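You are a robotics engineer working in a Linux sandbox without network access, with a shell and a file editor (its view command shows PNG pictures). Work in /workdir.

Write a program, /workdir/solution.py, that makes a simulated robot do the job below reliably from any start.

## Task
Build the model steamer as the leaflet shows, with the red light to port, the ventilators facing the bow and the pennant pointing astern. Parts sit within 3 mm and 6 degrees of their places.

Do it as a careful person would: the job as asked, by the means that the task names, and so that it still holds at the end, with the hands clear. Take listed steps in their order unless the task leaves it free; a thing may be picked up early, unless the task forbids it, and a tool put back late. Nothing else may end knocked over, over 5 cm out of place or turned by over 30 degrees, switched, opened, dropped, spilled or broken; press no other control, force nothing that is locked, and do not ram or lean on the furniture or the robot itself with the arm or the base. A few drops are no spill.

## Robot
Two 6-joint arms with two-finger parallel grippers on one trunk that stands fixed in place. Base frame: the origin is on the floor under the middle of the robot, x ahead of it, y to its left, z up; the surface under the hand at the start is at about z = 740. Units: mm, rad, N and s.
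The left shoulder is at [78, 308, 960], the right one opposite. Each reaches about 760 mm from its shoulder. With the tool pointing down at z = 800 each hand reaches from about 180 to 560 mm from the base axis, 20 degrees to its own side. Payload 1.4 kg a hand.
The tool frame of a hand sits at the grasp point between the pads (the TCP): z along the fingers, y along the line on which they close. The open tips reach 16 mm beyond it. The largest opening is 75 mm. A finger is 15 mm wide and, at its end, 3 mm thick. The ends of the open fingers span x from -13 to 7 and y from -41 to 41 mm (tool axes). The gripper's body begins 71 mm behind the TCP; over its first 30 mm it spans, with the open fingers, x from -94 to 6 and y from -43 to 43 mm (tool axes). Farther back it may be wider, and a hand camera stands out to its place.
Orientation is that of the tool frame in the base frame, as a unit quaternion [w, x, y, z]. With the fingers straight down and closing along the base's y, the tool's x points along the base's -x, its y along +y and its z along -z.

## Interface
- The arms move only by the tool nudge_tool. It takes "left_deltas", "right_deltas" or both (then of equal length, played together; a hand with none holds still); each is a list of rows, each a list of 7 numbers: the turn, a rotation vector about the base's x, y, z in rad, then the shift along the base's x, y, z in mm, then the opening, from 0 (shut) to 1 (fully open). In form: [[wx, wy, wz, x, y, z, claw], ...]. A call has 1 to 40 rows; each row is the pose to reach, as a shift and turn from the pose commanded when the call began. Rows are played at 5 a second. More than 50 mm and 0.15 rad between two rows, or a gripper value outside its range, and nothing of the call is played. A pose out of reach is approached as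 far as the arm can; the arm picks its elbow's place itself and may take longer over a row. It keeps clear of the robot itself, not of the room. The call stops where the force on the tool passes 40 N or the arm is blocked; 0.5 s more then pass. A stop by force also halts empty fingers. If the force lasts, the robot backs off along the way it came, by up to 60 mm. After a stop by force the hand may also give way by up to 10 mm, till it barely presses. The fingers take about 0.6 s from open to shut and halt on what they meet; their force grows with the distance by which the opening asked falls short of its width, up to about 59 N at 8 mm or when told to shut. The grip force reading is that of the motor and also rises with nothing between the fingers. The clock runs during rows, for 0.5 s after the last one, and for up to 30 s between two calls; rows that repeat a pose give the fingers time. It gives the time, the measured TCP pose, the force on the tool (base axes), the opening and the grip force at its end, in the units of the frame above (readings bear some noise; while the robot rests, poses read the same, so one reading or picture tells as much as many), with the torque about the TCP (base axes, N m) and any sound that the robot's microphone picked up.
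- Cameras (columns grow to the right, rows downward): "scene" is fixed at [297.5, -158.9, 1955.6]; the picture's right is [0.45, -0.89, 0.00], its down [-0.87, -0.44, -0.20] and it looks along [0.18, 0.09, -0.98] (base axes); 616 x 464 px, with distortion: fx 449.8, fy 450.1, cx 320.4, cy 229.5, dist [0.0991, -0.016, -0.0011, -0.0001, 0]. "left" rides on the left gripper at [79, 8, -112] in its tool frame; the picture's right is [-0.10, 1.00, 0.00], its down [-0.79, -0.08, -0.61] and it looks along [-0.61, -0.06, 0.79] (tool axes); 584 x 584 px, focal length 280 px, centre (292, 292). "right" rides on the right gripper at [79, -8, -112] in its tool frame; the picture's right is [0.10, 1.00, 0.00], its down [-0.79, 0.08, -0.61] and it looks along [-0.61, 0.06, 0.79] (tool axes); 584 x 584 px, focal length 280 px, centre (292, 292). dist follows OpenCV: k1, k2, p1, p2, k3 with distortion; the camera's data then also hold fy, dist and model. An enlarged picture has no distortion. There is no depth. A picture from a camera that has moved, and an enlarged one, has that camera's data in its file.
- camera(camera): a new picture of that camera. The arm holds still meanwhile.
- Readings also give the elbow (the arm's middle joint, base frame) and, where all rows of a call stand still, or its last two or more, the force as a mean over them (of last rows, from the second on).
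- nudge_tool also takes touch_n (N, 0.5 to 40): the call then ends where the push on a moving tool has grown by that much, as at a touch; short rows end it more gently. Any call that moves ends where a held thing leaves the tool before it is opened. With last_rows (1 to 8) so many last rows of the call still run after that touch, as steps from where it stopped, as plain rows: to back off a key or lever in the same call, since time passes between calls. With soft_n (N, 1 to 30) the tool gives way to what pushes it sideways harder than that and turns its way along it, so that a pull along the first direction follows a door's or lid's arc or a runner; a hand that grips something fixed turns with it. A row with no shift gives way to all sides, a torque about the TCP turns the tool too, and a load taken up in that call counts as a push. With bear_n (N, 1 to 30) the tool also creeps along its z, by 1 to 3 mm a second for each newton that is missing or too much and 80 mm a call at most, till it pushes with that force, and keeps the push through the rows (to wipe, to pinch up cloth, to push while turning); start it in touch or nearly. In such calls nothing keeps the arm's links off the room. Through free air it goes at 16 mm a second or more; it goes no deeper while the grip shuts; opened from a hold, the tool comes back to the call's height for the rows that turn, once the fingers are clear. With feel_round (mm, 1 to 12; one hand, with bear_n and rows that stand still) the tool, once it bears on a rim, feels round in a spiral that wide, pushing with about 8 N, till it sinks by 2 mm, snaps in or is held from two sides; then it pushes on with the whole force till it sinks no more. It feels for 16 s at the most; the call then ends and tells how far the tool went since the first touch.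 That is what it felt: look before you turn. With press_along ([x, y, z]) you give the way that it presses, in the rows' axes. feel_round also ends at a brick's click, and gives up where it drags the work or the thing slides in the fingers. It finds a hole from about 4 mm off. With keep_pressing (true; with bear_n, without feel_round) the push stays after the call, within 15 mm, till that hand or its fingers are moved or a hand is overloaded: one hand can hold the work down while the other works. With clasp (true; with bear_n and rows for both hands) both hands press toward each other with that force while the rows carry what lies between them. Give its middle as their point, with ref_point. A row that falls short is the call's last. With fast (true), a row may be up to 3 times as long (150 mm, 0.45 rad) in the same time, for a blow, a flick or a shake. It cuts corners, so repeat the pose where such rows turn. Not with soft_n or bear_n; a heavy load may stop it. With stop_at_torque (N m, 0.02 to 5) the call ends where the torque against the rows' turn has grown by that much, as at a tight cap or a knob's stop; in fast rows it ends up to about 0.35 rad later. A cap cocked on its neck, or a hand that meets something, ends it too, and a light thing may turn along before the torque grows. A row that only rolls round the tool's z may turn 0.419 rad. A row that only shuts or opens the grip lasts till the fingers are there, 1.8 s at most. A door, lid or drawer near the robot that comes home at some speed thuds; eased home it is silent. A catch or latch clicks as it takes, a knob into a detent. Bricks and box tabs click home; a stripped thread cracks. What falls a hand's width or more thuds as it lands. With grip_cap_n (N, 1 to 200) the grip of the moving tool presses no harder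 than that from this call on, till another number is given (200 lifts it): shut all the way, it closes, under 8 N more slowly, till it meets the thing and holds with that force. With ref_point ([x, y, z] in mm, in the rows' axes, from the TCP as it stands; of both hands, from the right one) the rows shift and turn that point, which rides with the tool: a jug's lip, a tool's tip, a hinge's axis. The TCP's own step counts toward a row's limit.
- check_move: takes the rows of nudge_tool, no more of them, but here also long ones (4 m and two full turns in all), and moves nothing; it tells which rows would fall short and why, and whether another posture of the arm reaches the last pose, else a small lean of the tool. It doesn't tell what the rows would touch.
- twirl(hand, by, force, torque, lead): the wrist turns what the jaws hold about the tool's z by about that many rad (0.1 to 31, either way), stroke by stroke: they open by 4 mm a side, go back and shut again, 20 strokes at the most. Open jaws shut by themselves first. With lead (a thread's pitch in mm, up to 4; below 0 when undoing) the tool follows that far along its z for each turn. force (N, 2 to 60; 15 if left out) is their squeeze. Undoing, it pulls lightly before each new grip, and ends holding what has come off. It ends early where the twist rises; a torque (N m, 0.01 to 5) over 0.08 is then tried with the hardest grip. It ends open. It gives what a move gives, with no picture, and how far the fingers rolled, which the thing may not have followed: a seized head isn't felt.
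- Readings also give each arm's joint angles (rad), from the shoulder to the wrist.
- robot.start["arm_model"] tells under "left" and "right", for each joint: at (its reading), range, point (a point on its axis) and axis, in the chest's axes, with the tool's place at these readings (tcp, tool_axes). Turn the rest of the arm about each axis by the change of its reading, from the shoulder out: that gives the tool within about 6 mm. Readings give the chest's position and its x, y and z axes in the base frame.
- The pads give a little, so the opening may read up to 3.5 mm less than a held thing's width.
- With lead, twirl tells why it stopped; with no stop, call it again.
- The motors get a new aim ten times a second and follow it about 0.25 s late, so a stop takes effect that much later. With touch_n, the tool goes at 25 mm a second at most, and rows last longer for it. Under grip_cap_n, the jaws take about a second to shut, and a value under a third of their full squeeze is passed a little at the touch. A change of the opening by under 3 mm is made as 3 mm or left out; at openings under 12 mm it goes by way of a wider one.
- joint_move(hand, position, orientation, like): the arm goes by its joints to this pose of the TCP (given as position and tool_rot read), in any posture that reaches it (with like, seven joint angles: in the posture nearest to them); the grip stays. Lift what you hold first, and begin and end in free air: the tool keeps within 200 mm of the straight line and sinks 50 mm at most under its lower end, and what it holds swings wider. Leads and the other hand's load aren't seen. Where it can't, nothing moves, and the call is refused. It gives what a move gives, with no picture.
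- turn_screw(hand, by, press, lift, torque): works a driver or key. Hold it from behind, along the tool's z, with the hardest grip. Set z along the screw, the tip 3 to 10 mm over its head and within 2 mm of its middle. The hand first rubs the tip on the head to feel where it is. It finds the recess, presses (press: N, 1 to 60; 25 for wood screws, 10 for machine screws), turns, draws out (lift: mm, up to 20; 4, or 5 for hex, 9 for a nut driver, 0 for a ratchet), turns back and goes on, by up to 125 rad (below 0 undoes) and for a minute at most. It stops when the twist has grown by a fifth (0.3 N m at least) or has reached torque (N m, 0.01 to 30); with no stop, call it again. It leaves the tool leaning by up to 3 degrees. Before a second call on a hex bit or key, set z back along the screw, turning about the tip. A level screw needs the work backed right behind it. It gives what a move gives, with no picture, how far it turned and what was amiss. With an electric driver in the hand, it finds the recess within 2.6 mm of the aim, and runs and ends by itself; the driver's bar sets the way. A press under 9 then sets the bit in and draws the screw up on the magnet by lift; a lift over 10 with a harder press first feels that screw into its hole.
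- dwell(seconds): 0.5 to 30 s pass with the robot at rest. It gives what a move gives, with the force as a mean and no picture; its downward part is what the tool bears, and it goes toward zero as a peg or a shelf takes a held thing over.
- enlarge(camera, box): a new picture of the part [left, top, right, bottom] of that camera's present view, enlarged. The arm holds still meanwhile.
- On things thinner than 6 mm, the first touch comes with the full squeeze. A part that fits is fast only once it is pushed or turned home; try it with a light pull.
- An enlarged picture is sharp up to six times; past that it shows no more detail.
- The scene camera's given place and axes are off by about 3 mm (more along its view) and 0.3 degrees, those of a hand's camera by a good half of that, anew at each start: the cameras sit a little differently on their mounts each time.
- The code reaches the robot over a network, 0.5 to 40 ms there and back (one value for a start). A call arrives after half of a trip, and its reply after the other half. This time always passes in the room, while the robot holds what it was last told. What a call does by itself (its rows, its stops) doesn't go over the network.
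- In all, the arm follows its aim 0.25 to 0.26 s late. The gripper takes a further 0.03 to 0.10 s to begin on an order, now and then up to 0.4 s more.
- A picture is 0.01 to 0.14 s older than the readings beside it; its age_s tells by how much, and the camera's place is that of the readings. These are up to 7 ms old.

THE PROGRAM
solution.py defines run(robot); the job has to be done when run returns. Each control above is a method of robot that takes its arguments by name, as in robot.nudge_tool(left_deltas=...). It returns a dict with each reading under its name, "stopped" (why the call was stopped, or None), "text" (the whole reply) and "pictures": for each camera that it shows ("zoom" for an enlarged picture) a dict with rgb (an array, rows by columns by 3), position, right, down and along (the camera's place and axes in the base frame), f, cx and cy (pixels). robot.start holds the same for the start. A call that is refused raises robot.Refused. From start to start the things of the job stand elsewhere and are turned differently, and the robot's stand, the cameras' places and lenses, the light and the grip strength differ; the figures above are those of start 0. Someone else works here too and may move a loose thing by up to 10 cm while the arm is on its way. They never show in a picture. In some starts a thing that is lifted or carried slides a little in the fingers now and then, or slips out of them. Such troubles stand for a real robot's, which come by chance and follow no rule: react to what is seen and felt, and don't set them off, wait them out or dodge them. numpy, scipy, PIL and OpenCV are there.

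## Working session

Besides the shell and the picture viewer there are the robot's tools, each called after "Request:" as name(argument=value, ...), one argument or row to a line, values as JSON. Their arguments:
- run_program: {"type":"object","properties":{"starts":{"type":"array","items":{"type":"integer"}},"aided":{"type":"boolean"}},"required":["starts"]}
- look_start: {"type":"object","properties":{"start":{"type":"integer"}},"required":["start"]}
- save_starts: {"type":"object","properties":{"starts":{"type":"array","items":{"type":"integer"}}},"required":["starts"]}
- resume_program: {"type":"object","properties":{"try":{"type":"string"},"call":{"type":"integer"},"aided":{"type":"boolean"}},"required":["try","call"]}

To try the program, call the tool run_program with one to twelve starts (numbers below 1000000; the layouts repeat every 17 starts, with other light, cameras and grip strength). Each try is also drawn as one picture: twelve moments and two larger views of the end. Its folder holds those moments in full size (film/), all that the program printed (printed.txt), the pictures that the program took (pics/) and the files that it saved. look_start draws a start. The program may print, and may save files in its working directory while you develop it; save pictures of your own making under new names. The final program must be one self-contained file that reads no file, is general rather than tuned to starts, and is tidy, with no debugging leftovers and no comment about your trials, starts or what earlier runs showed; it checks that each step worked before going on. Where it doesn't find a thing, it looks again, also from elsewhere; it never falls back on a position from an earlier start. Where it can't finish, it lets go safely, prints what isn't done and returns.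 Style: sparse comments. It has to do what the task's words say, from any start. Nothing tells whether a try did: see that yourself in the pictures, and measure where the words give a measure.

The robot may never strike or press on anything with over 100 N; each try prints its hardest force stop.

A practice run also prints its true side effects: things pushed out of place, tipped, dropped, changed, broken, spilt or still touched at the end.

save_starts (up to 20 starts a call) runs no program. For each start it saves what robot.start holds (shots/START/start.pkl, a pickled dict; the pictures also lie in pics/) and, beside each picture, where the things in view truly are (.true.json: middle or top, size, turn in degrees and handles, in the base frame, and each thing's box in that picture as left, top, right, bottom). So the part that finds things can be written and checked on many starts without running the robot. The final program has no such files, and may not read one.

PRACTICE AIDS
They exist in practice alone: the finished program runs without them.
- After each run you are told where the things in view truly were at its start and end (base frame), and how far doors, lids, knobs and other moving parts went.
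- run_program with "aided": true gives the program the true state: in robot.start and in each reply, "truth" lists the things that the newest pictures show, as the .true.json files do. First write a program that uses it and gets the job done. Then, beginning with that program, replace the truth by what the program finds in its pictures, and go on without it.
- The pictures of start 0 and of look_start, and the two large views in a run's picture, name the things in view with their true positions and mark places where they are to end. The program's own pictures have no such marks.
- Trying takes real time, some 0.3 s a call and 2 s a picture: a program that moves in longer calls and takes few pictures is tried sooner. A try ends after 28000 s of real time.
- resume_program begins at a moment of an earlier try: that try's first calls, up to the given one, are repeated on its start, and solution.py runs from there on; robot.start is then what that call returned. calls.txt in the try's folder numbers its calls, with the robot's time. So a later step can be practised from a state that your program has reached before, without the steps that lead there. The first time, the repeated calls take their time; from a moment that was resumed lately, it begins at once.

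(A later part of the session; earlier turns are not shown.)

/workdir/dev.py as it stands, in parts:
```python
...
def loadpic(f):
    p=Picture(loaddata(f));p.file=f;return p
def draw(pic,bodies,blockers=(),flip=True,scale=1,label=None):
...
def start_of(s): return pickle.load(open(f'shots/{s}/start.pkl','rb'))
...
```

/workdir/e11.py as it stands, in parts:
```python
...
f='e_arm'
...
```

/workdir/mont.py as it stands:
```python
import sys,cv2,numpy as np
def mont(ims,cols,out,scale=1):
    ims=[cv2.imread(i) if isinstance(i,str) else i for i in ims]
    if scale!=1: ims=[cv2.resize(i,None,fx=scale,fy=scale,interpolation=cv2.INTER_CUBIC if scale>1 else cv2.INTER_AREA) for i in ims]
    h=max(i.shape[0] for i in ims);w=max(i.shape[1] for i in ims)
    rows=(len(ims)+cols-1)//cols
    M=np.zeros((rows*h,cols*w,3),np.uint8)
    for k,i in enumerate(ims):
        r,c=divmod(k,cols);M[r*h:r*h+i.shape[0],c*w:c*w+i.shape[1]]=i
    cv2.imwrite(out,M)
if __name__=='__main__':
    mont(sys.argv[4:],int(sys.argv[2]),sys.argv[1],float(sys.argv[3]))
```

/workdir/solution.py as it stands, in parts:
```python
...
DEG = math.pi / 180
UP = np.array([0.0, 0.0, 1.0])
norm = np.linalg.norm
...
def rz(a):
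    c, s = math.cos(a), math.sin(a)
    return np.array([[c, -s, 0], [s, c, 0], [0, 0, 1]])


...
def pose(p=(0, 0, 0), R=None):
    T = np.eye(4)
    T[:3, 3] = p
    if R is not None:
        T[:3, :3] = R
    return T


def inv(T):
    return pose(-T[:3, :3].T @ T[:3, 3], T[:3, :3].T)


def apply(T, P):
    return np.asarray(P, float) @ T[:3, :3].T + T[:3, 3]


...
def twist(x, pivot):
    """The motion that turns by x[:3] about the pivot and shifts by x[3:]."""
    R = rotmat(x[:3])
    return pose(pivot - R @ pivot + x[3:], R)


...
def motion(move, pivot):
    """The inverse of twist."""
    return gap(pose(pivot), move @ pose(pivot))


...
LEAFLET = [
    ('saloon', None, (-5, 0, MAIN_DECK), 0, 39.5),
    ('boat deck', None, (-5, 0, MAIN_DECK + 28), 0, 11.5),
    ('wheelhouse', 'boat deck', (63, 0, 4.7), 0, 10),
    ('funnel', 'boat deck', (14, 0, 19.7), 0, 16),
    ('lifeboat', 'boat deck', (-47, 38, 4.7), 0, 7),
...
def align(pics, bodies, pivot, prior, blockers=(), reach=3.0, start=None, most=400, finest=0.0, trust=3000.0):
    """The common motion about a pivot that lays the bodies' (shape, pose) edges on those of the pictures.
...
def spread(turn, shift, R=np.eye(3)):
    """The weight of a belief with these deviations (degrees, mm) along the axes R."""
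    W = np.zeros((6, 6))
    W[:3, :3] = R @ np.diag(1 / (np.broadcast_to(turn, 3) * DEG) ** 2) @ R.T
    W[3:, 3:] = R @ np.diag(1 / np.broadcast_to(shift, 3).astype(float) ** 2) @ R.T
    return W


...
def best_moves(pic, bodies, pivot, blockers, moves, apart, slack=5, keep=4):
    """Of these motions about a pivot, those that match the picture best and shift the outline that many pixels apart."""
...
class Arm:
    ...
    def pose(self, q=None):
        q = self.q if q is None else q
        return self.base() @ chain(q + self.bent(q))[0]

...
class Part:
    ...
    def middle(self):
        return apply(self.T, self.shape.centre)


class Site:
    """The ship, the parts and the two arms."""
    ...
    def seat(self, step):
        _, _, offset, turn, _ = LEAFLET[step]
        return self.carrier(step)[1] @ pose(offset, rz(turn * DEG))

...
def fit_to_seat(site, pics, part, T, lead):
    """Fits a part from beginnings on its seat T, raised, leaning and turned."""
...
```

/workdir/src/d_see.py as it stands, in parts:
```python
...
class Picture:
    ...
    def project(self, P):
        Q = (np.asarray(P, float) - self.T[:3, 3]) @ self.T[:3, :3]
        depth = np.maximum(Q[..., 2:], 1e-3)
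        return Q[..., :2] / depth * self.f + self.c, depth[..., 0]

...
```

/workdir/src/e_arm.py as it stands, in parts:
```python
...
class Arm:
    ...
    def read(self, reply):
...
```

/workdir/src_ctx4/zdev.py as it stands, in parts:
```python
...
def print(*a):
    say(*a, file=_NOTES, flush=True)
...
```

```bash
cd /workdir && cat endm.py; cat cp.py; ls runs | tail -20; ls runs/032_start146; tail -30 runs/032_start146/calls.txt | cut -c1-200
```

```text
"offline end check from a run's own pictures: endm.py RUN..."
from dev import *
SHIP={**dict.fromkeys([0,3,6,7,13],(580,-80)),**dict.fromkeys([1,2,14],(580,-30)),**dict.fromkeys([4,5,9,10,11,15],(580,20)),8:(630,20),12:(630,20),16:(530,-130)}
site=Site(NS(start=start_of(0)));ims=[]
for run in sys.argv[1:]:
    n=int(run.split('start')[1]);site.ship=pose((*SHIP[n%17],750),rz(-90*DEG));site.parts=[]
    for k,row in enumerate(LEAFLET):
        p=Part(row[0],site.kinds[row[0]],site.seat(k));p.step=k;site.parts.append(p)
    fs=sorted(glob.glob(f'runs/{run}/pics/*.png'),key=lambda f:int(f.split('/')[-1].split('_')[0]))
    J=[json.load(open(f[:-3]+'json')) for f in fs]
    wide=[i for i,f in enumerate(fs) if f.endswith(('left.png','right.png'))]
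    stern=site.parts[17].middle()
    down=[i for i in wide if norm(np.array(J[i]['position'])-stern-(-135,28,165))<60][-1]
    pics=[loadpic(fs[down]),loadpic(fs[down+1])];pv=site.parts[17].T[:3,3]+UP*22
    bodies=[(site.slipway,site.ship)]+[(site.parts[k].shape,site.parts[k].T) for k in (0,1,4,5,12,14)];bl=[(site.belly,site.ship,0.)]
    g=np.linspace(-1,1,15)*9*DEG;eye=pics[0].T[:3,3]
    starts=[motion(twist(x,eye),pv) for x in best_moves(pics[0],bodies,eye,bl,np.array(list(itertools.product(g,g,g,[0],[0],[0]))),10,keep=8)]
    fit=max([align(pics,bodies,pv,spread(5,25),bl,r,x) for x in starts for r in (5,10)],key=lambda f:f.support)
    for p in pics: p.T=inv(fit.move)@p.T
    P=site.parts[17];f=fit_to_seat(site,pics[1:],P,P.T,22);o=motion(f.move,P.T[:3,3])/(DEG,DEG,DEG,1,1,1)
    print(run,f'hull fit {fit.support:.2f}; flagstaff fit {f.support:.2f} lean {norm(o[:2]):.1f} turn {o[2]:.1f} shift {norm(o[3:]):.1f}')
    a=draw(pics[1],[(P.shape,P.T)],label=run[-3:]);row=[a]
    for i in (wide[-4],wide[-2]):
        im=cv2.imread(fs[i])[::-1,::-1][250:,:];row.append((255*(im/255.)**.8).astype('u1'))
    ims.append(np.vstack([cv2.resize(r,(330,330*r.shape[0]//r.shape[1]),interpolation=cv2.INTER_AREA) for r in row]))
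cv2.imwrite('v/m.png',np.hstack(ims))
"pictures of a final-build run by call number: cp.py RUN SIZE COLS N N.."
import sys,glob,json,cv2,numpy as np
from mont import mont
run=sys.argv[1]
calls=[l.split() for l in open(f'runs/{run}/calls.txt')]
ns=[int(c[0]) for c in calls if c[3] in('camera','enlarge')]
fs=sorted([p for p in glob.glob(f'runs/{run}/pics/*.png') if '/000_' not in p],key=lambda f:int(f.split('/')[-1].split('_')[0]))
assert len(fs)==len(ns),(len(fs),len(ns))
F=dict(zip(ns,fs))
if __name__=='__main__':
    ims=[]
    for n in map(int,sys.argv[4:]):
        im=cv2.imread(F[n]);im=im[::-1,::-1] if im.shape[0]==im.shape[1] else im
        im=cv2.resize((255*(im/255.)**.8).astype('u1'),(int(sys.argv[2]),)*2,interpolation=cv2.INTER_AREA);cv2.putText(im,str(n),(5,22),0,.7,(0,255,255),2);ims.append(im)
    mont(ims,int(sys.argv[3]),'v/m.png',1.0)
029_start131
029_start135
030_start137
030_start138
030_start139
030_start140
030_start141
030_start142
031_start144
031_start145
031_start147
031_start149
031_start150
031_start151
032_start143
032_start146
032_start148
032_start152
032_start153
032_start156
calls.txt
film
film.png
pics
printed.txt
solution.py
757 1152.0 s enlarge
758 1152.2 s enlarge
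759 1152.3 s enlarge
760 1152.5 s enlarge
761 1152.6 s enlarge
762 1156.9 s nudge_tool
763 1160.4 s nudge_tool
764 1160.4 s camera
765 1160.4 s enlarge
766 1161.5 s camera
767 1161.6 s enlarge
768 1162.9 s enlarge
769 1162.9 s enlarge
770 1163.5 s enlarge
771 1163.5 s enlarge
772 1164.0 s enlarge
773 1164.0 s enlarge
774 1164.2 s enlarge
775 1164.3 s enlarge
776 1164.5 s enlarge
777 1164.5 s enlarge
778 1164.7 s enlarge
779 1164.8 s enlarge
780 1165.0 s enlarge
781 1165.0 s enlarge
782 1165.2 s enlarge
783 1165.3 s enlarge
784 1170.2 s nudge_tool
785 1171.1 s nudge_tool
786 1175.9 s nudge_tool
```

```bash
cd /workdir && for r in 032_start146 032_start148 032_start152 032_start153 032_start156; do echo == $r; cat runs/$r/printed.txt | tail -5; tail -1 runs/$r/calls.txt; grep -c joint_move runs/$r/calls.txt; done; grep -n "def inspect" -A60 solution.py | head -130
```

```text
== 032_start146
The steamer is built.
786 1175.9 s nudge_tool
3
== 032_start148
The steamer is built.
881 1353.4 s nudge_tool
2
== 032_start152
The steamer is built.
842 1287.2 s nudge_tool
3
== 032_start153
The steamer is built.
922 1376.1 s nudge_tool
2
== 032_start156
The steamer is built.
937 1404.5 s nudge_tool
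2
2600:def inspect(site, arm):
2601-    """Looks over one half of the steamer; a part that is not on its seat counts as loose again."""
2602-    room = site.room()
2603-    site.park(arm.mate, WATCHING)
2604-    site.travel(arm, site.viewpoint(arm, apply(site.ship, (-70 * arm.side, 0, 130)), 260, room, 25), room, OPEN)
2605-    for part in site.parts:
2606-        mine = (site.ship[1, 3] - part.T[1, 3]) * arm.side < 0
2607-        if mine and part.step and all(row[1] != part.name for row in LEAFLET):
2608-            T, fit, off, pics = measure(site, arm, part, part.step)
2609-            if fit.count > 30 and (fit.support < 0.4 or off > 1.3):
2610-                part.T, part.step, part.witness = fit.move @ T if fit.support > 0.5 else T, None, pics
2611-
2612-
2613-def build(site):
2614-    """Takes the leaflet's stages in their order, and none before the last one is whole."""
2615-    for stage in STAGES:
2616-        for step in 2 * stage:
2617-            do_step(site, step)
2618-        if not all(done(site, step) for step in stage):
2619-            return
2620-
2621-
2622-def clear_hands(site):
2623-    for arm in site.arms:
2624-        for _ in range(6):
2625-            move = arm.held and plan_aside(site, arm.held)
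2626-            if move:
2627-                attempt(site, place, move)
2628-        attempt(site, Site.park, arm)
2629-
2630-
2631-def undone(site):
2632-    return [row[0] for step, row in enumerate(LEAFLET) if not done(site, step)]
2633-
2634-
2635-def run(robot):
2636-    site = Site(robot)
2637-    if any(attempt(site, survey) for _ in range(3)):
2638-        for _ in range(3):
2639-            attempt(site, build)
2640-            for arm in [] if any(arm.held for arm in site.arms) else site.arms:
2641-                attempt(site, inspect, arm)
2642-            if not undone(site):
2643-                break
2644-        clear_hands(site)
2645-    print('Not in place: ' + ', '.join(undone(site)) if undone(site) else 'The steamer is built.')
```

```bash
cd /workdir && python3 - <<'E'
import glob,json,numpy as np
SHIP={**dict.fromkeys([0,3,6,7,13],(580,-80)),**dict.fromkeys([1,2,14],(580,-30)),**dict.fromkeys([4,5,9,10,11,15],(580,20)),8:(630,20),12:(630,20),16:(530,-130)}
for run in ['032_start146','032_start148','032_start152','032_start153','032_start156']:
    n=int(run.split('start')[1])
    fs=sorted(glob.glob(f'runs/{run}/pics/*.png'),key=lambda f:int(f.split('/')[-1].split('_')[0]))
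    J=[json.load(open(f[:-3]+'json')) for f in fs]
    wide=[i for i,f in enumerate(fs) if f.endswith(('left.png','right.png'))]
    print(run,n%17,SHIP[n%17])
    for i in wide[-9:]:
        print('  ',i,fs[i].split('/')[-1],np.round(np.array(J[i]['position'])-(*SHIP[n%17],750)))
E
```

```text
032_start146 10 (580, 20)
   370 769_left.png [-236.  334.  176.]
   372 776_left.png [-238.  344.  164.]
   374 780_left.png [-84. -38. 180.]
   377 784_left.png [-81. -38. 171.]
   380 790_left.png [-83. -37. 123.]
   383 796_left.png [-115.   -5.  127.]
   386 801_left.png [-155.  142.  327.]
   399 816_right.png [-179. -158.  294.]
   401 818_left.png [-240.  498.  275.]
032_start148 12 (630, 20)
   425 875_right.png [-138. -191.  268.]
   428 883_right.png [-137. -189.  218.]
   431 888_right.png [-166. -197.  249.]
   434 893_left.png [-182.  152.  291.]
   436 895_right.png [-292. -538.  272.]
   443 903_left.png [-181.  152.  291.]
   449 909_left.png [-181.  152.  291.]
   452 914_right.png [-187. -148.  299.]
   454 916_left.png [-292.  498.  275.]
032_start152 16 (530, -130)
   401 833_right.png [-123. -116.  316.]
   403 835_left.png [-191.  647.  272.]
   405 838_right.png [-123. -116.  306.]
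   408 844_right.png [-121. -116.  250.]
   411 849_right.png [-143. -110.  289.]
   414 855_left.png [-159.  193.  291.]
   416 857_right.png [-190. -387.  274.]
   428 872_right.png [-132.  -97.  353.]
   430 874_left.png [-190.  647.  271.]
032_start153 0 (580, -80)
   448 914_right.png [-136. -156.  289.]
   450 916_left.png [-242.  596.  275.]
   452 919_right.png [-140. -158.  275.]
   455 927_right.png [-139. -156.  219.]
   458 932_right.png [-169. -156.  253.]
   461 938_left.png [-182.  166.  296.]
   463 940_right.png [-241. -438.  272.]
   475 954_right.png [-157. -124.  327.]
   477 956_left.png [-242.  597.  274.]
032_start156 3 (580, -80)
   431 906_right.png [-242. -437.  276.]
   443 920_right.png [-168. -117.  328.]
   445 922_left.png [-238.  598.  272.]
   460 937_right.png [-168. -116.  328.]
   465 944_right.png [ -36. -228.  281.]
   469 952_left.png [-171.  176.  294.]
   471 954_right.png [-242. -435.  273.]
   483 968_right.png [-166. -117.  325.]
   485 970_left.png [-243.  598.  276.]
```

```bash
cd /workdir && cat > endm2.py <<'E'
"offline end check from a run's last look at the stern: endm2.py RUN..."
from dev import *
SHIP={**dict.fromkeys([0,3,6,7,13],(580,-80)),**dict.fromkeys([1,2,14],(580,-30)),**dict.fromkeys([4,5,9,10,11,15],(580,20)),8:(630,20),12:(630,20),16:(530,-130)}
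site=Site(NS(start=start_of(0)));ims=[]
for run in sys.argv[1:]:
    n=int(run.split('start')[1]);site.ship=pose((*SHIP[n%17],750),rz(-90*DEG));site.parts=[]
    for k,row in enumerate(LEAFLET):
        p=Part(row[0],site.kinds[row[0]],site.seat(k));p.step=k;site.parts.append(p)
    fs=sorted(glob.glob(f'runs/{run}/pics/*.png'),key=lambda f:int(f.split('/')[-1].split('_')[0]))
    J=[json.load(open(f[:-3]+'json')) for f in fs]
    rel=lambda i:np.array(J[i]['position'])-site.ship[:3,3]
    wide=[i for i,f in enumerate(fs) if f.endswith(('left.png','right.png'))]
    down=[i for i in wide if fs[i].endswith('left.png') and 100<rel(i)[1]<260 and rel(i)[2]>250][-1]
    zs=[i for i in range(down+1,len(fs)) if 'zoom' in fs[i] and norm(rel(i)-rel(down))<1]
    pics=[loadpic(fs[down])]+[loadpic(fs[i]) for i in zs];pv=site.parts[17].T[:3,3]+UP*22
    bodies=[(site.slipway,site.ship)]+[(site.parts[k].shape,site.parts[k].T) for k in (0,1,4,5,12,14)];bl=[(site.belly,site.ship,0.)]
    g=np.linspace(-1,1,15)*9*DEG;eye=pics[0].T[:3,3]
    starts=[motion(twist(x,eye),pv) for x in best_moves(pics[0],bodies,eye,bl,np.array(list(itertools.product(g,g,g,[0],[0],[0]))),10,keep=8)]
    fit=max([align(pics[:1],bodies,pv,spread(5,25),bl,r,x) for x in starts for r in (5,10)],key=lambda f:f.support)
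    for p in pics: p.T=inv(fit.move)@p.T
    row=[]
    for k in range(len(LEAFLET)):
        P=site.parts[k]
        if P.name not in ('flagstaff','mainmast','masthead_lamp','lamp') : continue
        def cost(p):
            c=apply(inv(p.T),P.middle());return norm(c[:2]/c[2]) if c[2]>0 else 9
        c=min(pics[1:],key=cost)
        if cost(c)>.12: print(run,P.name,'no zoom');continue
        f=fit_to_seat(site,[c],P,P.T,22);o=motion(f.move,P.T[:3,3])/(DEG,DEG,DEG,1,1,1)
        print(run,f'hull fit {fit.support:.2f}; {P.name} fit {f.support:.2f} lean {norm(o[:2]):.1f} turn {o[2]:.1f} shift {norm(o[3:]):.1f}')
        row.append(draw(c,[(P.shape,P.T)],label=run[-3:]+P.name))
    while len(row)<2: row.append(np.zeros((300,300,3),'u1'))
    ims.append(np.vstack([cv2.resize(r,(330,330),interpolation=cv2.INTER_AREA) for r in row[:2]]))
cv2.imwrite('v/m.png',np.hstack(ims))
E
export OMP_NUM_THREADS=1 OPENBLAS_NUM_THREADS=1; grep -n "^LEAFLET" -A28 solution.py; timeout 560 python3 endm2.py 032_start146 032_start148 032_start152 032_start153 032_start156 2>&1 | tail -40
```

```text
403:LEAFLET = [
404-    ('saloon', None, (-5, 0, MAIN_DECK), 0, 39.5),
405-    ('boat deck', None, (-5, 0, MAIN_DECK + 28), 0, 11.5),
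406-    ('wheelhouse', 'boat deck', (63, 0, 4.7), 0, 10),
407-    ('funnel', 'boat deck', (14, 0, 19.7), 0, 16),
408-    ('lifeboat', 'boat deck', (-47, 38, 4.7), 0, 7),
409-    ('lifeboat', 'boat deck', (-47, -38, 4.7), 0, 7),
410-    ('ventilator', 'boat deck', (22, 38, 4.7), 0, 10),
411-    ('ventilator', 'boat deck', (22, -38, 4.7), 0, 10),
412-    ('red light', 'boat deck', (72, 41, 4.7), 0, 8),
413-    ('green light', 'boat deck', (72, -41, 4.7), 0, 8),
414-    ('binnacle', 'wheelhouse', (0, 0, 30), 0, 8),
415-    ('capstan', None, (178, 0, MAIN_DECK), 0, 10.3),
416-    ('hatch cover', None, (-118, 0, MAIN_DECK), 0, 6.6),
417-    ('hatch cover', None, (108, 0, MAIN_DECK), 0, 6.6),
418-    ('stern cabin', None, (-178, 0, MAIN_DECK), 0, 8.3),
419-    ('foremast', None, (145, 0, MAIN_DECK - 22), 0, 22),
420-    ('mainmast', None, (-148, 0, MAIN_DECK - 22), 0, 22),
421-    ('flagstaff', None, (-208, 0, MAIN_DECK - 22), 180, 22),
422-    ('lamp', 'foremast', (0, 0, 108), 0, 45),
423-]
424-STAGES = [(0,), (1,), (2, 3), (4, 5), (6, 7), (8, 9, 10), (11, 12, 13, 14), (15, 16, 17), (18,)]
425-
426-# ---------------------------------------------------------------- fitting shapes to pictures
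427-
428-
429-def camera_pose(data):
430-    u, _, v = np.linalg.svd(np.array([data['right'], data['down'], data['along']], float).T)
431-    return pose(data['position'], u @ v)
032_start146 mainmast no zoom
032_start146 flagstaff no zoom
032_start146 lamp no zoom
032_start148 mainmast no zoom
032_start148 flagstaff no zoom
032_start148 lamp no zoom
032_start152 mainmast no zoom
032_start152 flagstaff no zoom
032_start152 lamp no zoom
032_start153 mainmast no zoom
032_start153 flagstaff no zoom
032_start153 lamp no zoom
032_start156 mainmast no zoom
032_start156 flagstaff no zoom
032_start156 lamp no zoom
```

```bash
cd /workdir && grep -n "^class Picture" -A32 solution.py; grep -n "def loadpic" -A10 dev.py
```

```text
434:class Picture:
435-    """One picture; T is where its camera is believed to be."""
436-
437-    def __init__(self, data):
438-        self.T = camera_pose(data)
439-        self.f, self.c = float(data['f']), np.array([data['cx'], data['cy']], float) - 0.5
440-        rgb = np.ascontiguousarray(data['rgb'][..., :3])
441-        if np.any(data.get('dist', 0)):
442-            K = np.array([[self.f, 0, self.c[0]], [0, data.get('fy', self.f), self.c[1]], [0, 0, 1]])
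443-            plain = K.copy()
444-            plain[1, 1] = self.f
445-            rgb = cv2.undistort(rgb, K, np.array(data['dist'], float), None, plain)
446-        self.rgb = cv2.GaussianBlur(rgb.astype(np.uint8), (0, 0), 0.7)
447-        self.size = np.array(rgb.shape[1::-1])
448-        self.blurs, self.hand = {1: self.rgb}, []
449-
450-    def blurred(self, stride):
451-        if stride not in self.blurs:
452-            self.blurs[stride] = cv2.GaussianBlur(self.rgb, (0, 0), 0.7 * stride)
453-        return self.blurs[stride]
454-
455-    def fingers(self):
456-        """The hands in a hand camera's picture, as bodies."""
457-        return [(shape, self.T @ T, margin) for shape, T, margin in self.hand]
458-
459-    def project(self, P):
460-        Q = (np.asarray(P, float) - self.T[:3, 3]) @ self.T[:3, :3]
461-        depth = np.maximum(Q[..., 2:], 1e-3)
462-        return Q[..., :2] / depth * self.f + self.c, depth[..., 0]
463-
464-    def inside(self, uv, border=3):
465-        return ((uv >= border) & (uv <= self.size - 1 - border)).all(-1)
466-
14:def loadpic(f):
15-    p=Picture(loaddata(f));p.file=f;return p
16-def draw(pic,bodies,blockers=(),flip=True,scale=1,label=None):
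17-    im=(255*(np.clip(pic.rgb[...,::-1],0,255)/255.)**.75).astype('u1').copy()
18-    if scale!=1: im=cv2.resize(im,None,fx=scale,fy=scale,interpolation=cv2.INTER_CUBIC)
19-    bs=[(b[0],b[1],0.0) for b in bodies]
20-    for k,(s,T,_) in enumerate(bs):
21-        _,P,uv,n,d=outline(pic,s,T,[*bs[:k],*bs[k+1:],*blockers],spacing=4/scale,most=2500)
22-        for u in uv: cv2.circle(im,tuple(np.round(((u+.5)*scale-.5)*16).astype(int)),12,(255,0,255),-1,cv2.LINE_AA,4)
23-    if flip: im=im[::-1,::-1].copy()
24-    if label: cv2.putText(im,label,(5,22),0,.7,(0,255,255),2)
```

```bash
cd /workdir && python3 - <<'E'
s=open('endm2.py').read()
s=s.replace("c=apply(inv(p.T),P.middle());return norm(c[:2]/c[2]) if c[2]>0 else 9","uv,d=p.project(P.middle());return norm(uv/p.size-.5)")
s=s.replace("cost(c)>.12","cost(c)>.35")
open('endm2.py','w').write(s)
E
export OMP_NUM_THREADS=1 OPENBLAS_NUM_THREADS=1; timeout 560 python3 endm2.py 032_start146 032_start148 032_start152 032_start153 032_start156 2>&1 | tail -40
```

```text
032_start146 hull fit 0.71; mainmast fit 0.83 lean 0.6 turn -0.1 shift 0.2
032_start146 hull fit 0.71; flagstaff fit 0.85 lean 1.1 turn 0.8 shift 1.0
032_start146 lamp no zoom
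032_start148 mainmast no zoom
032_start148 hull fit 0.71; flagstaff fit 0.80 lean 0.9 turn -0.5 shift 0.1
032_start148 lamp no zoom
032_start152 hull fit 0.72; mainmast fit 0.78 lean 0.1 turn -0.3 shift 0.6
032_start152 flagstaff no zoom
032_start152 lamp no zoom
032_start153 hull fit 0.71; mainmast fit 0.79 lean 0.2 turn -0.6 shift 1.1
032_start153 flagstaff no zoom
032_start153 lamp no zoom
032_start156 hull fit 0.74; mainmast fit 0.81 lean 0.2 turn -0.0 shift 1.2
032_start156 flagstaff no zoom
032_start156 lamp no zoom
```

View /workdir/v/m.png

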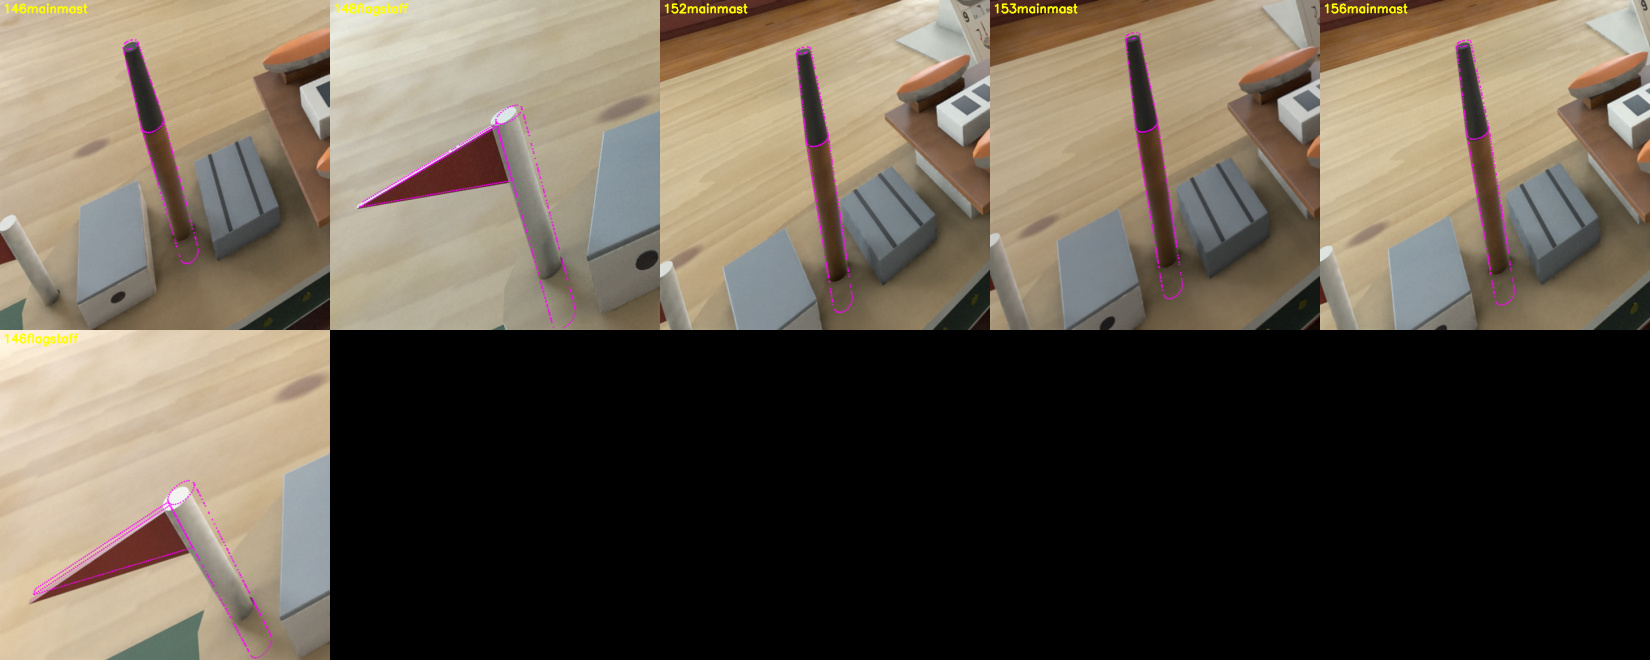

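```bash
cd /workdir && cat > endm2.py <<'E'
"offline end check from a run's last looks: endm2.py RUN..."
from dev import *
SHIP={**dict.fromkeys([0,3,6,7,13],(580,-80)),**dict.fromkeys([1,2,14],(580,-30)),**dict.fromkeys([4,5,9,10,11,15],(580,20)),8:(630,20),12:(630,20),16:(530,-130)}
site=Site(NS(start=start_of(0)));ims=[]
for run in sys.argv[1:]:
    n=int(run.split('start')[1]);site.ship=pose((*SHIP[n%17],750),rz(-90*DEG));site.parts=[]
    for k,row in enumerate(LEAFLET):
        p=Part(row[0],site.kinds[row[0]],site.seat(k));p.step=k;site.parts.append(p)
    fs=sorted(glob.glob(f'runs/{run}/pics/*.png'),key=lambda f:int(f.split('/')[-1].split('_')[0]))
    J=[json.load(open(f[:-3]+'json')) for f in fs]
    rel=lambda i:np.array(J[i]['position'])-site.ship[:3,3]
    wide=[i for i,f in enumerate(fs) if f.endswith(('left.png','right.png'))]
    bodies=[(site.slipway,site.ship)]+[(site.parts[k].shape,site.parts[k].T) for k in (0,1,4,5,12,14)];bl=[(site.belly,site.ship,0.)]
    found={}
    for down in [i for i in wide if abs(rel(i)[1])<260 and rel(i)[2]>250][::-1][:4]:
        zs=[i for i in range(down+1,len(fs)) if 'zoom' in fs[i] and norm(rel(i)-rel(down))<1]
        if not zs: continue
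        pics=[loadpic(fs[down])]+[loadpic(fs[i]) for i in zs];pv=site.parts[1].middle()
        g=np.linspace(-1,1,15)*9*DEG;eye=pics[0].T[:3,3]
        starts=[motion(twist(x,eye),pv) for x in best_moves(pics[0],bodies,eye,bl,np.array(list(itertools.product(g,g,g,[0],[0],[0]))),10,keep=8)]
        fit=max([align(pics[:1],bodies,pv,spread(5,25),bl,r,x) for x in starts for r in (5,10)],key=lambda f:f.support)
        for p in pics: p.T=inv(fit.move)@p.T
        for k in (16,17,18):
            P=site.parts[k]
            if k in found: continue
            def cost(p):
                uv,d=p.project(P.middle());return norm(uv/p.size-.5)
            c=min(pics[1:],key=cost)
            if cost(c)>.3: continue
            f=fit_to_seat(site,[c],P,P.T,22);o=motion(f.move,P.T[:3,3])/(DEG,DEG,DEG,1,1,1)
            print(run,fs[down].split('/')[-1],f'hull fit {fit.support:.2f}; {P.name} fit {f.support:.2f} lean {norm(o[:2]):.1f} turn {o[2]:.1f} shift {norm(o[3:]):.1f}')
            found[k]=draw(c,[(P.shape,P.T)],label=run[-3:]+P.name)
        if len(found)==3: break
    ims.append(np.vstack([cv2.resize(found.get(k,np.zeros((300,300,3),'u1')),(300,300),interpolation=cv2.INTER_AREA) for k in (16,17,18)]))
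cv2.imwrite('v/m.png',np.hstack(ims))
E
export OMP_NUM_THREADS=1 OPENBLAS_NUM_THREADS=1; timeout 570 python3 endm2.py 032_start146 032_start148 032_start152 032_start153 032_start156 2>&1 | tail -40
```

```text
032_start146 816_right.png hull fit 0.59; lamp fit 0.91 lean 0.5 turn -1.0 shift 0.7
032_start146 801_left.png hull fit 0.70; mainmast fit 0.83 lean 0.6 turn -0.1 shift 0.2
032_start146 763_left.png hull fit 0.72; flagstaff fit 0.88 lean 0.6 turn 1.2 shift 0.8
032_start148 914_right.png hull fit 0.53; lamp fit 0.88 lean 0.4 turn -2.9 shift 1.1
032_start148 909_left.png hull fit 0.71; flagstaff fit 0.80 lean 0.9 turn -0.5 shift 0.0
032_start148 903_left.png hull fit 0.71; mainmast fit 0.86 lean 0.3 turn 1.0 shift 0.4
032_start152 872_right.png hull fit 0.61; lamp fit 0.87 lean 0.3 turn -1.0 shift 0.9
032_start152 855_left.png hull fit 0.72; mainmast fit 0.78 lean 0.1 turn -0.3 shift 0.6
032_start153 954_right.png hull fit 0.64; lamp fit 0.90 lean 0.4 turn -0.7 shift 0.4
032_start153 938_left.png hull fit 0.71; mainmast fit 0.79 lean 0.2 turn -0.6 shift 1.1
032_start156 968_right.png hull fit 0.67; lamp fit 0.89 lean 0.2 turn 1.7 shift 0.5
032_start156 952_left.png hull fit 0.74; mainmast fit 0.81 lean 0.2 turn -0.0 shift 1.2
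```

View /workdir/v/m.png

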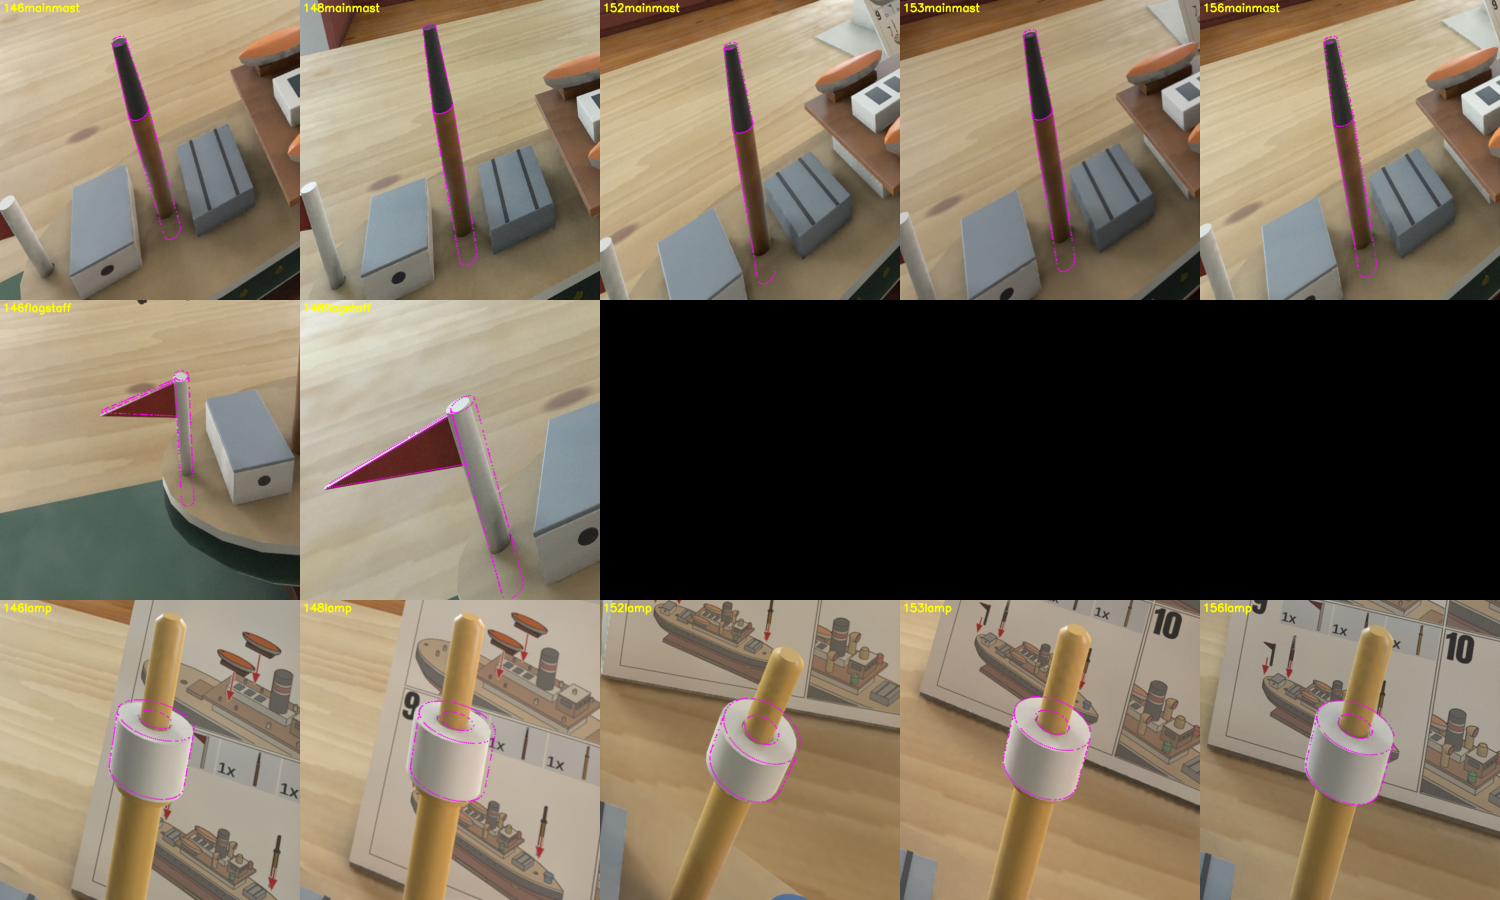

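```bash
cd /workdir && grep -n "^def measure" -A32 solution.py && sed -i 's/if cost(c)>.3: continue/if cost(c)>.55: continue/; s/for k in (16,17,18):\n            P/XX/' endm2.py && export OMP_NUM_THREADS=1 OPENBLAS_NUM_THREADS=1 && timeout 500 python3 endm2.py 032_start152 032_start153 032_start156 2>&1 | tail -40
```

```text
2356:def measure(site, arm, part, step):
2357-    """Fits a part to its seat in a picture from each hand; gives the seat, the fit, how far off it is, and the pictures."""
2358-    T = min(site.seat(step) @ part.kind.same, key=lambda T: norm(T[:3, :3] - part.T[:3, :3]))
2359-    middle = apply(T, part.shape.centre)
2360-    pics = [pic for eye in (arm, arm.mate.onlooker())
2361-            for pic in look_by(site, eye, site.carrier(step), middle, max(38, 1.1 * part.shape.radius))]
2362-    if not pics:
2363-        raise Trouble('the ship cannot be made out')
2364-    fit = fit_to_seat(site, pics + part.witness, part, T, LEAFLET[step][4])
2365-    off = motion(fit.move, T[:3, 3])
2366-    return T, fit, max(norm(off[3:]) / 2.3, norm(off[:2]) / (4.5 * DEG), abs(off[2]) / (4 * DEG) * (not part.kind.round)), pics
2367-
2368-
2369-def seated(site, arm, part, step):
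2370-    """Tells whether a part is seen home on its seat and turned the right way, and notes that."""
2371-    T, fit, off, _ = measure(site, arm, part, step)
2372-    clear = fit.support > 0.36 and fit.count > 15
2373-    part.T, part.step = (T, step) if clear and off < 1 else (fit.move @ T if clear else part.T, None)
2374-    part.witness *= part.step is None
2375-    return part.step is not None
2376-
2377-
2378-def home_already(site, arm, part, step):
2379-    near = part.name == LEAFLET[step][0] and not exceeds(part.T, site.seat(step), 25 if part.kind.spins else 360, 3)
2380-    return near and seated(site, arm, part, step)
2381-
2382-
2383-def look_down(site, part, step):
2384-    """Finds the flagstaff from above, where its lean and its pennant show best, and keeps that picture for the pick."""
2385-    arm, room = min(site.arms, key=lambda arm: norm(part.middle() - arm.foot[:3, 3])), site.room()
2386-    site.park(arm.mate, WATCHING)
2387-    site.travel(arm, site.viewpoint(arm, part.middle(), 180, room, 10), room)
2388-    pics = look(site, arm, part.middle(), 70)
032_start152 872_right.png hull fit 0.61; lamp fit 0.87 lean 0.3 turn -1.0 shift 0.9
032_start152 855_left.png hull fit 0.72; mainmast fit 0.78 lean 0.1 turn -0.3 shift 0.6
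032_start153 954_right.png hull fit 0.64; lamp fit 0.90 lean 0.4 turn -0.7 shift 0.4
032_start153 938_left.png hull fit 0.71; mainmast fit 0.79 lean 0.2 turn -0.6 shift 1.1
032_start156 968_right.png hull fit 0.67; lamp fit 0.89 lean 0.2 turn 1.7 shift 0.5
032_start156 952_left.png hull fit 0.74; mainmast fit 0.81 lean 0.2 turn -0.0 shift 1.2
```

View /workdir/v/m.png

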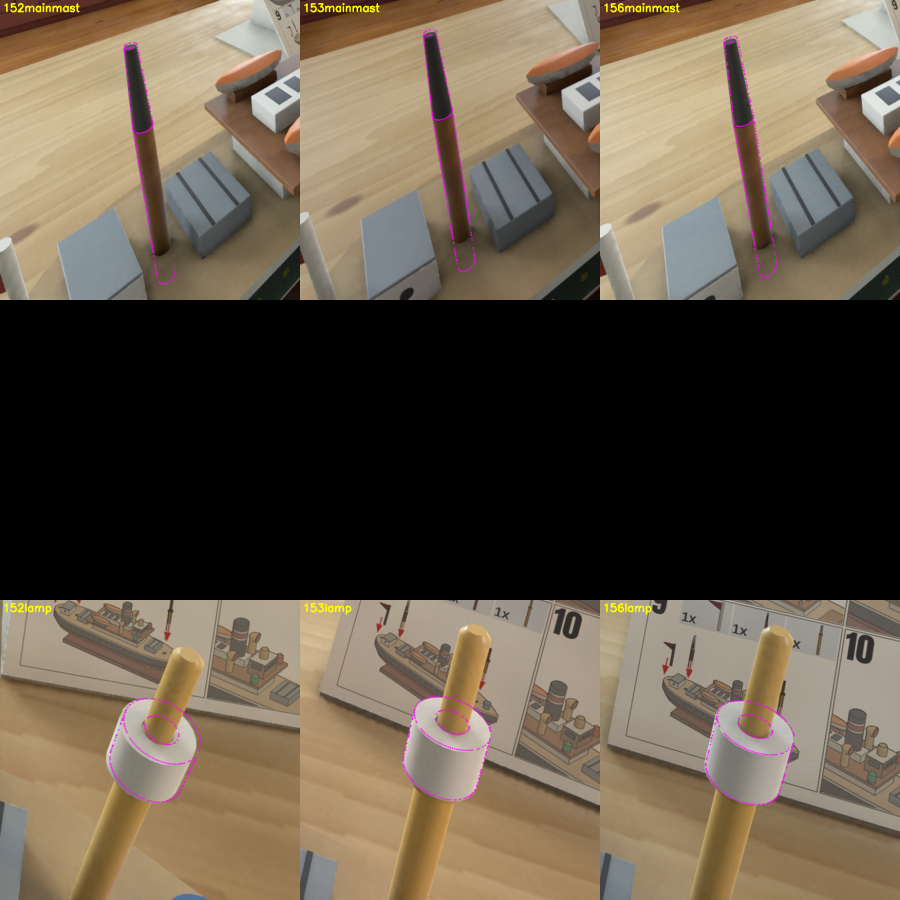

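```bash
cd /workdir && python3 - <<'E'
import glob,json,numpy as np,cv2
from mont import mont
ims=[]
for run,a,b in [('032_start152',414,428),('032_start153',461,475),('032_start156',469,483)]:
    fs=sorted(glob.glob(f'runs/{run}/pics/*.png'),key=lambda f:int(f.split('/')[-1].split('_')[0]))
    for i in range(a,b):
        j=json.load(open(fs[i][:-3]+'json'))
        im=cv2.imread(fs[i])[::-1,::-1];im=cv2.resize((255*(im/255.)**.8).astype('u1'),(230,230),interpolation=cv2.INTER_AREA)
        cv2.putText(im,run[-3:]+' '+fs[i].split('/')[-1][:-4],(3,16),0,.5,(0,255,255),1);ims.append(im)
mont(ims,7,'v/m.png',1.0)
E
```

```text
(no output)
```

View /workdir/v/m.png

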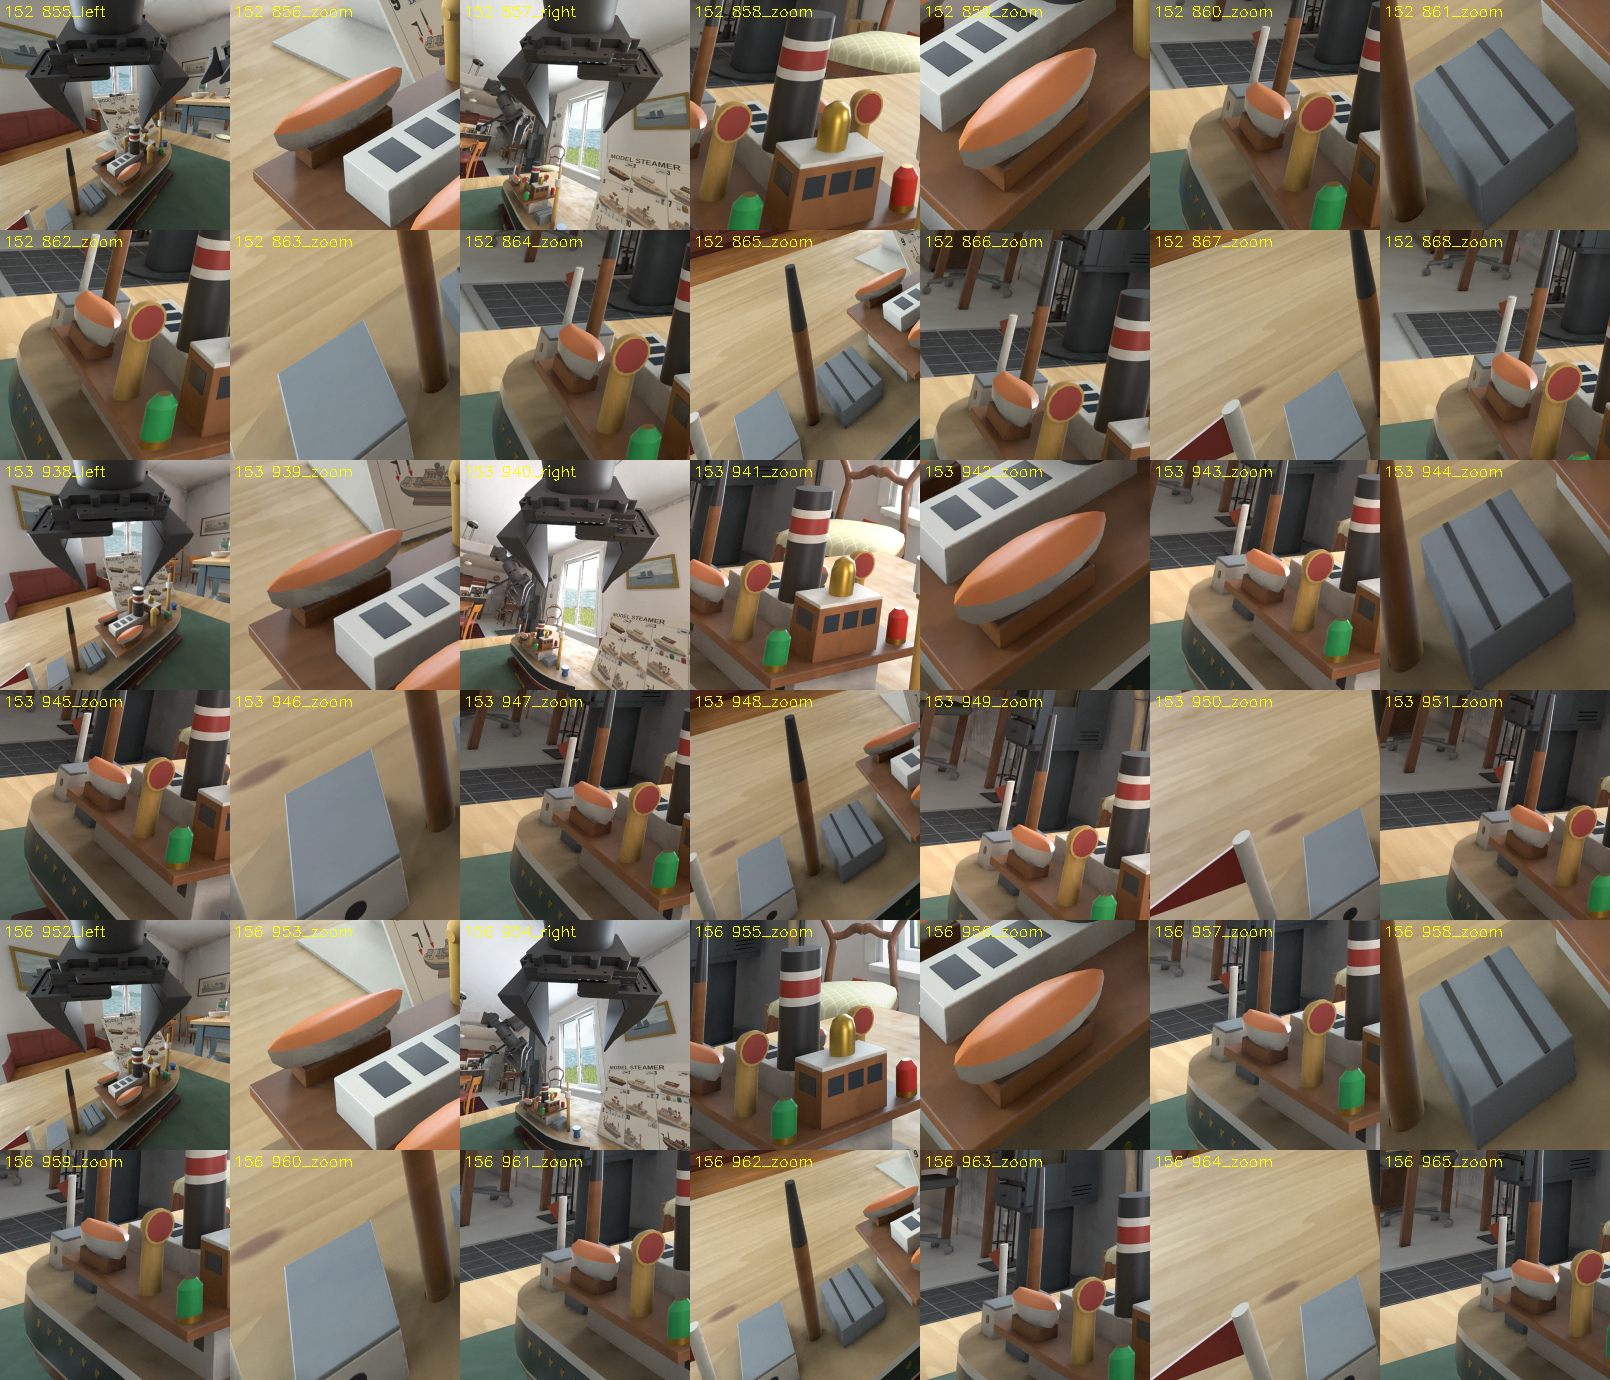

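```bash
cd /workdir && export OMP_NUM_THREADS=1 OPENBLAS_NUM_THREADS=1 && cp endm2.py endm3.py && python3 - <<'E'
s=open('endm3.py').read()
s=s.replace("uv,d=p.project(P.middle());return norm(uv/p.size-.5)","uv,d=p.project(P.middle()+UP*25*(k==17));return norm(uv/p.size-.5)")
s=s.replace("for k in (16,17,18):\n            P","for k in (17,):\n            P").replace("len(found)==3","len(found)==1").replace("for k in (16,17,18)]","for k in (17,)]")
open('endm3.py','w').write(s)
E
timeout 250 python3 endm3.py 032_start152 032_start153 032_start156 2>&1 | tail; cp v/m.png v/m3.png; timeout 250 python3 endm.py 032_start152 032_start153 032_start156 2>&1 | tail -5; python3 -c "
import cv2,numpy as np
a=cv2.imread('v/m3.png');b=cv2.imread('v/m.png');a=cv2.resize(a,(b.shape[1],a.shape[0]*b.shape[1]//a.shape[1]));cv2.imwrite('v/m4.png',np.vstack([a,b]))"
for r in runs/031_* runs/032_*; do echo $r $(grep -n joint_move $r/calls.txt | cut -d: -f2 | cut -d' ' -f1 | tr '\n' ' ') '| last' $(tail -1 $r/calls.txt | cut -d' ' -f1-2); done
```

```text
032_start153 938_left.png hull fit 0.71; flagstaff fit 0.75 lean 1.5 turn 0.0 shift 0.8
032_start156 952_left.png hull fit 0.74; flagstaff fit 0.83 lean 1.3 turn -0.5 shift 1.2
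032_start152 hull fit 0.67; flagstaff fit 0.88 lean 0.5 turn -2.9 shift 0.5
032_start153 hull fit 0.67; flagstaff fit 0.87 lean 1.1 turn 0.5 shift 0.8
032_start156 hull fit 0.66; flagstaff fit 0.91 lean 0.7 turn 0.3 shift 1.5
runs/031_start144 1 3 233 | last 974 1605.7
runs/031_start145 1 3 | last 872 1366.4
runs/031_start147 1 3 | last 765 1152.5
runs/031_start149 1 3 | last 858 1434.7
runs/031_start150 1 3 | last 842 1341.9
runs/031_start151 1 3 92 119 | last 825 1295.0
runs/032_start143 1 3 220 233 | last 715 1182.6
runs/032_start146 1 3 394 | last 786 1175.9
runs/032_start148 1 3 | last 881 1353.4
runs/032_start152 1 3 97 | last 842 1287.2
runs/032_start153 1 3 | last 922 1376.1
runs/032_start156 1 3 | last 937 1404.5
```

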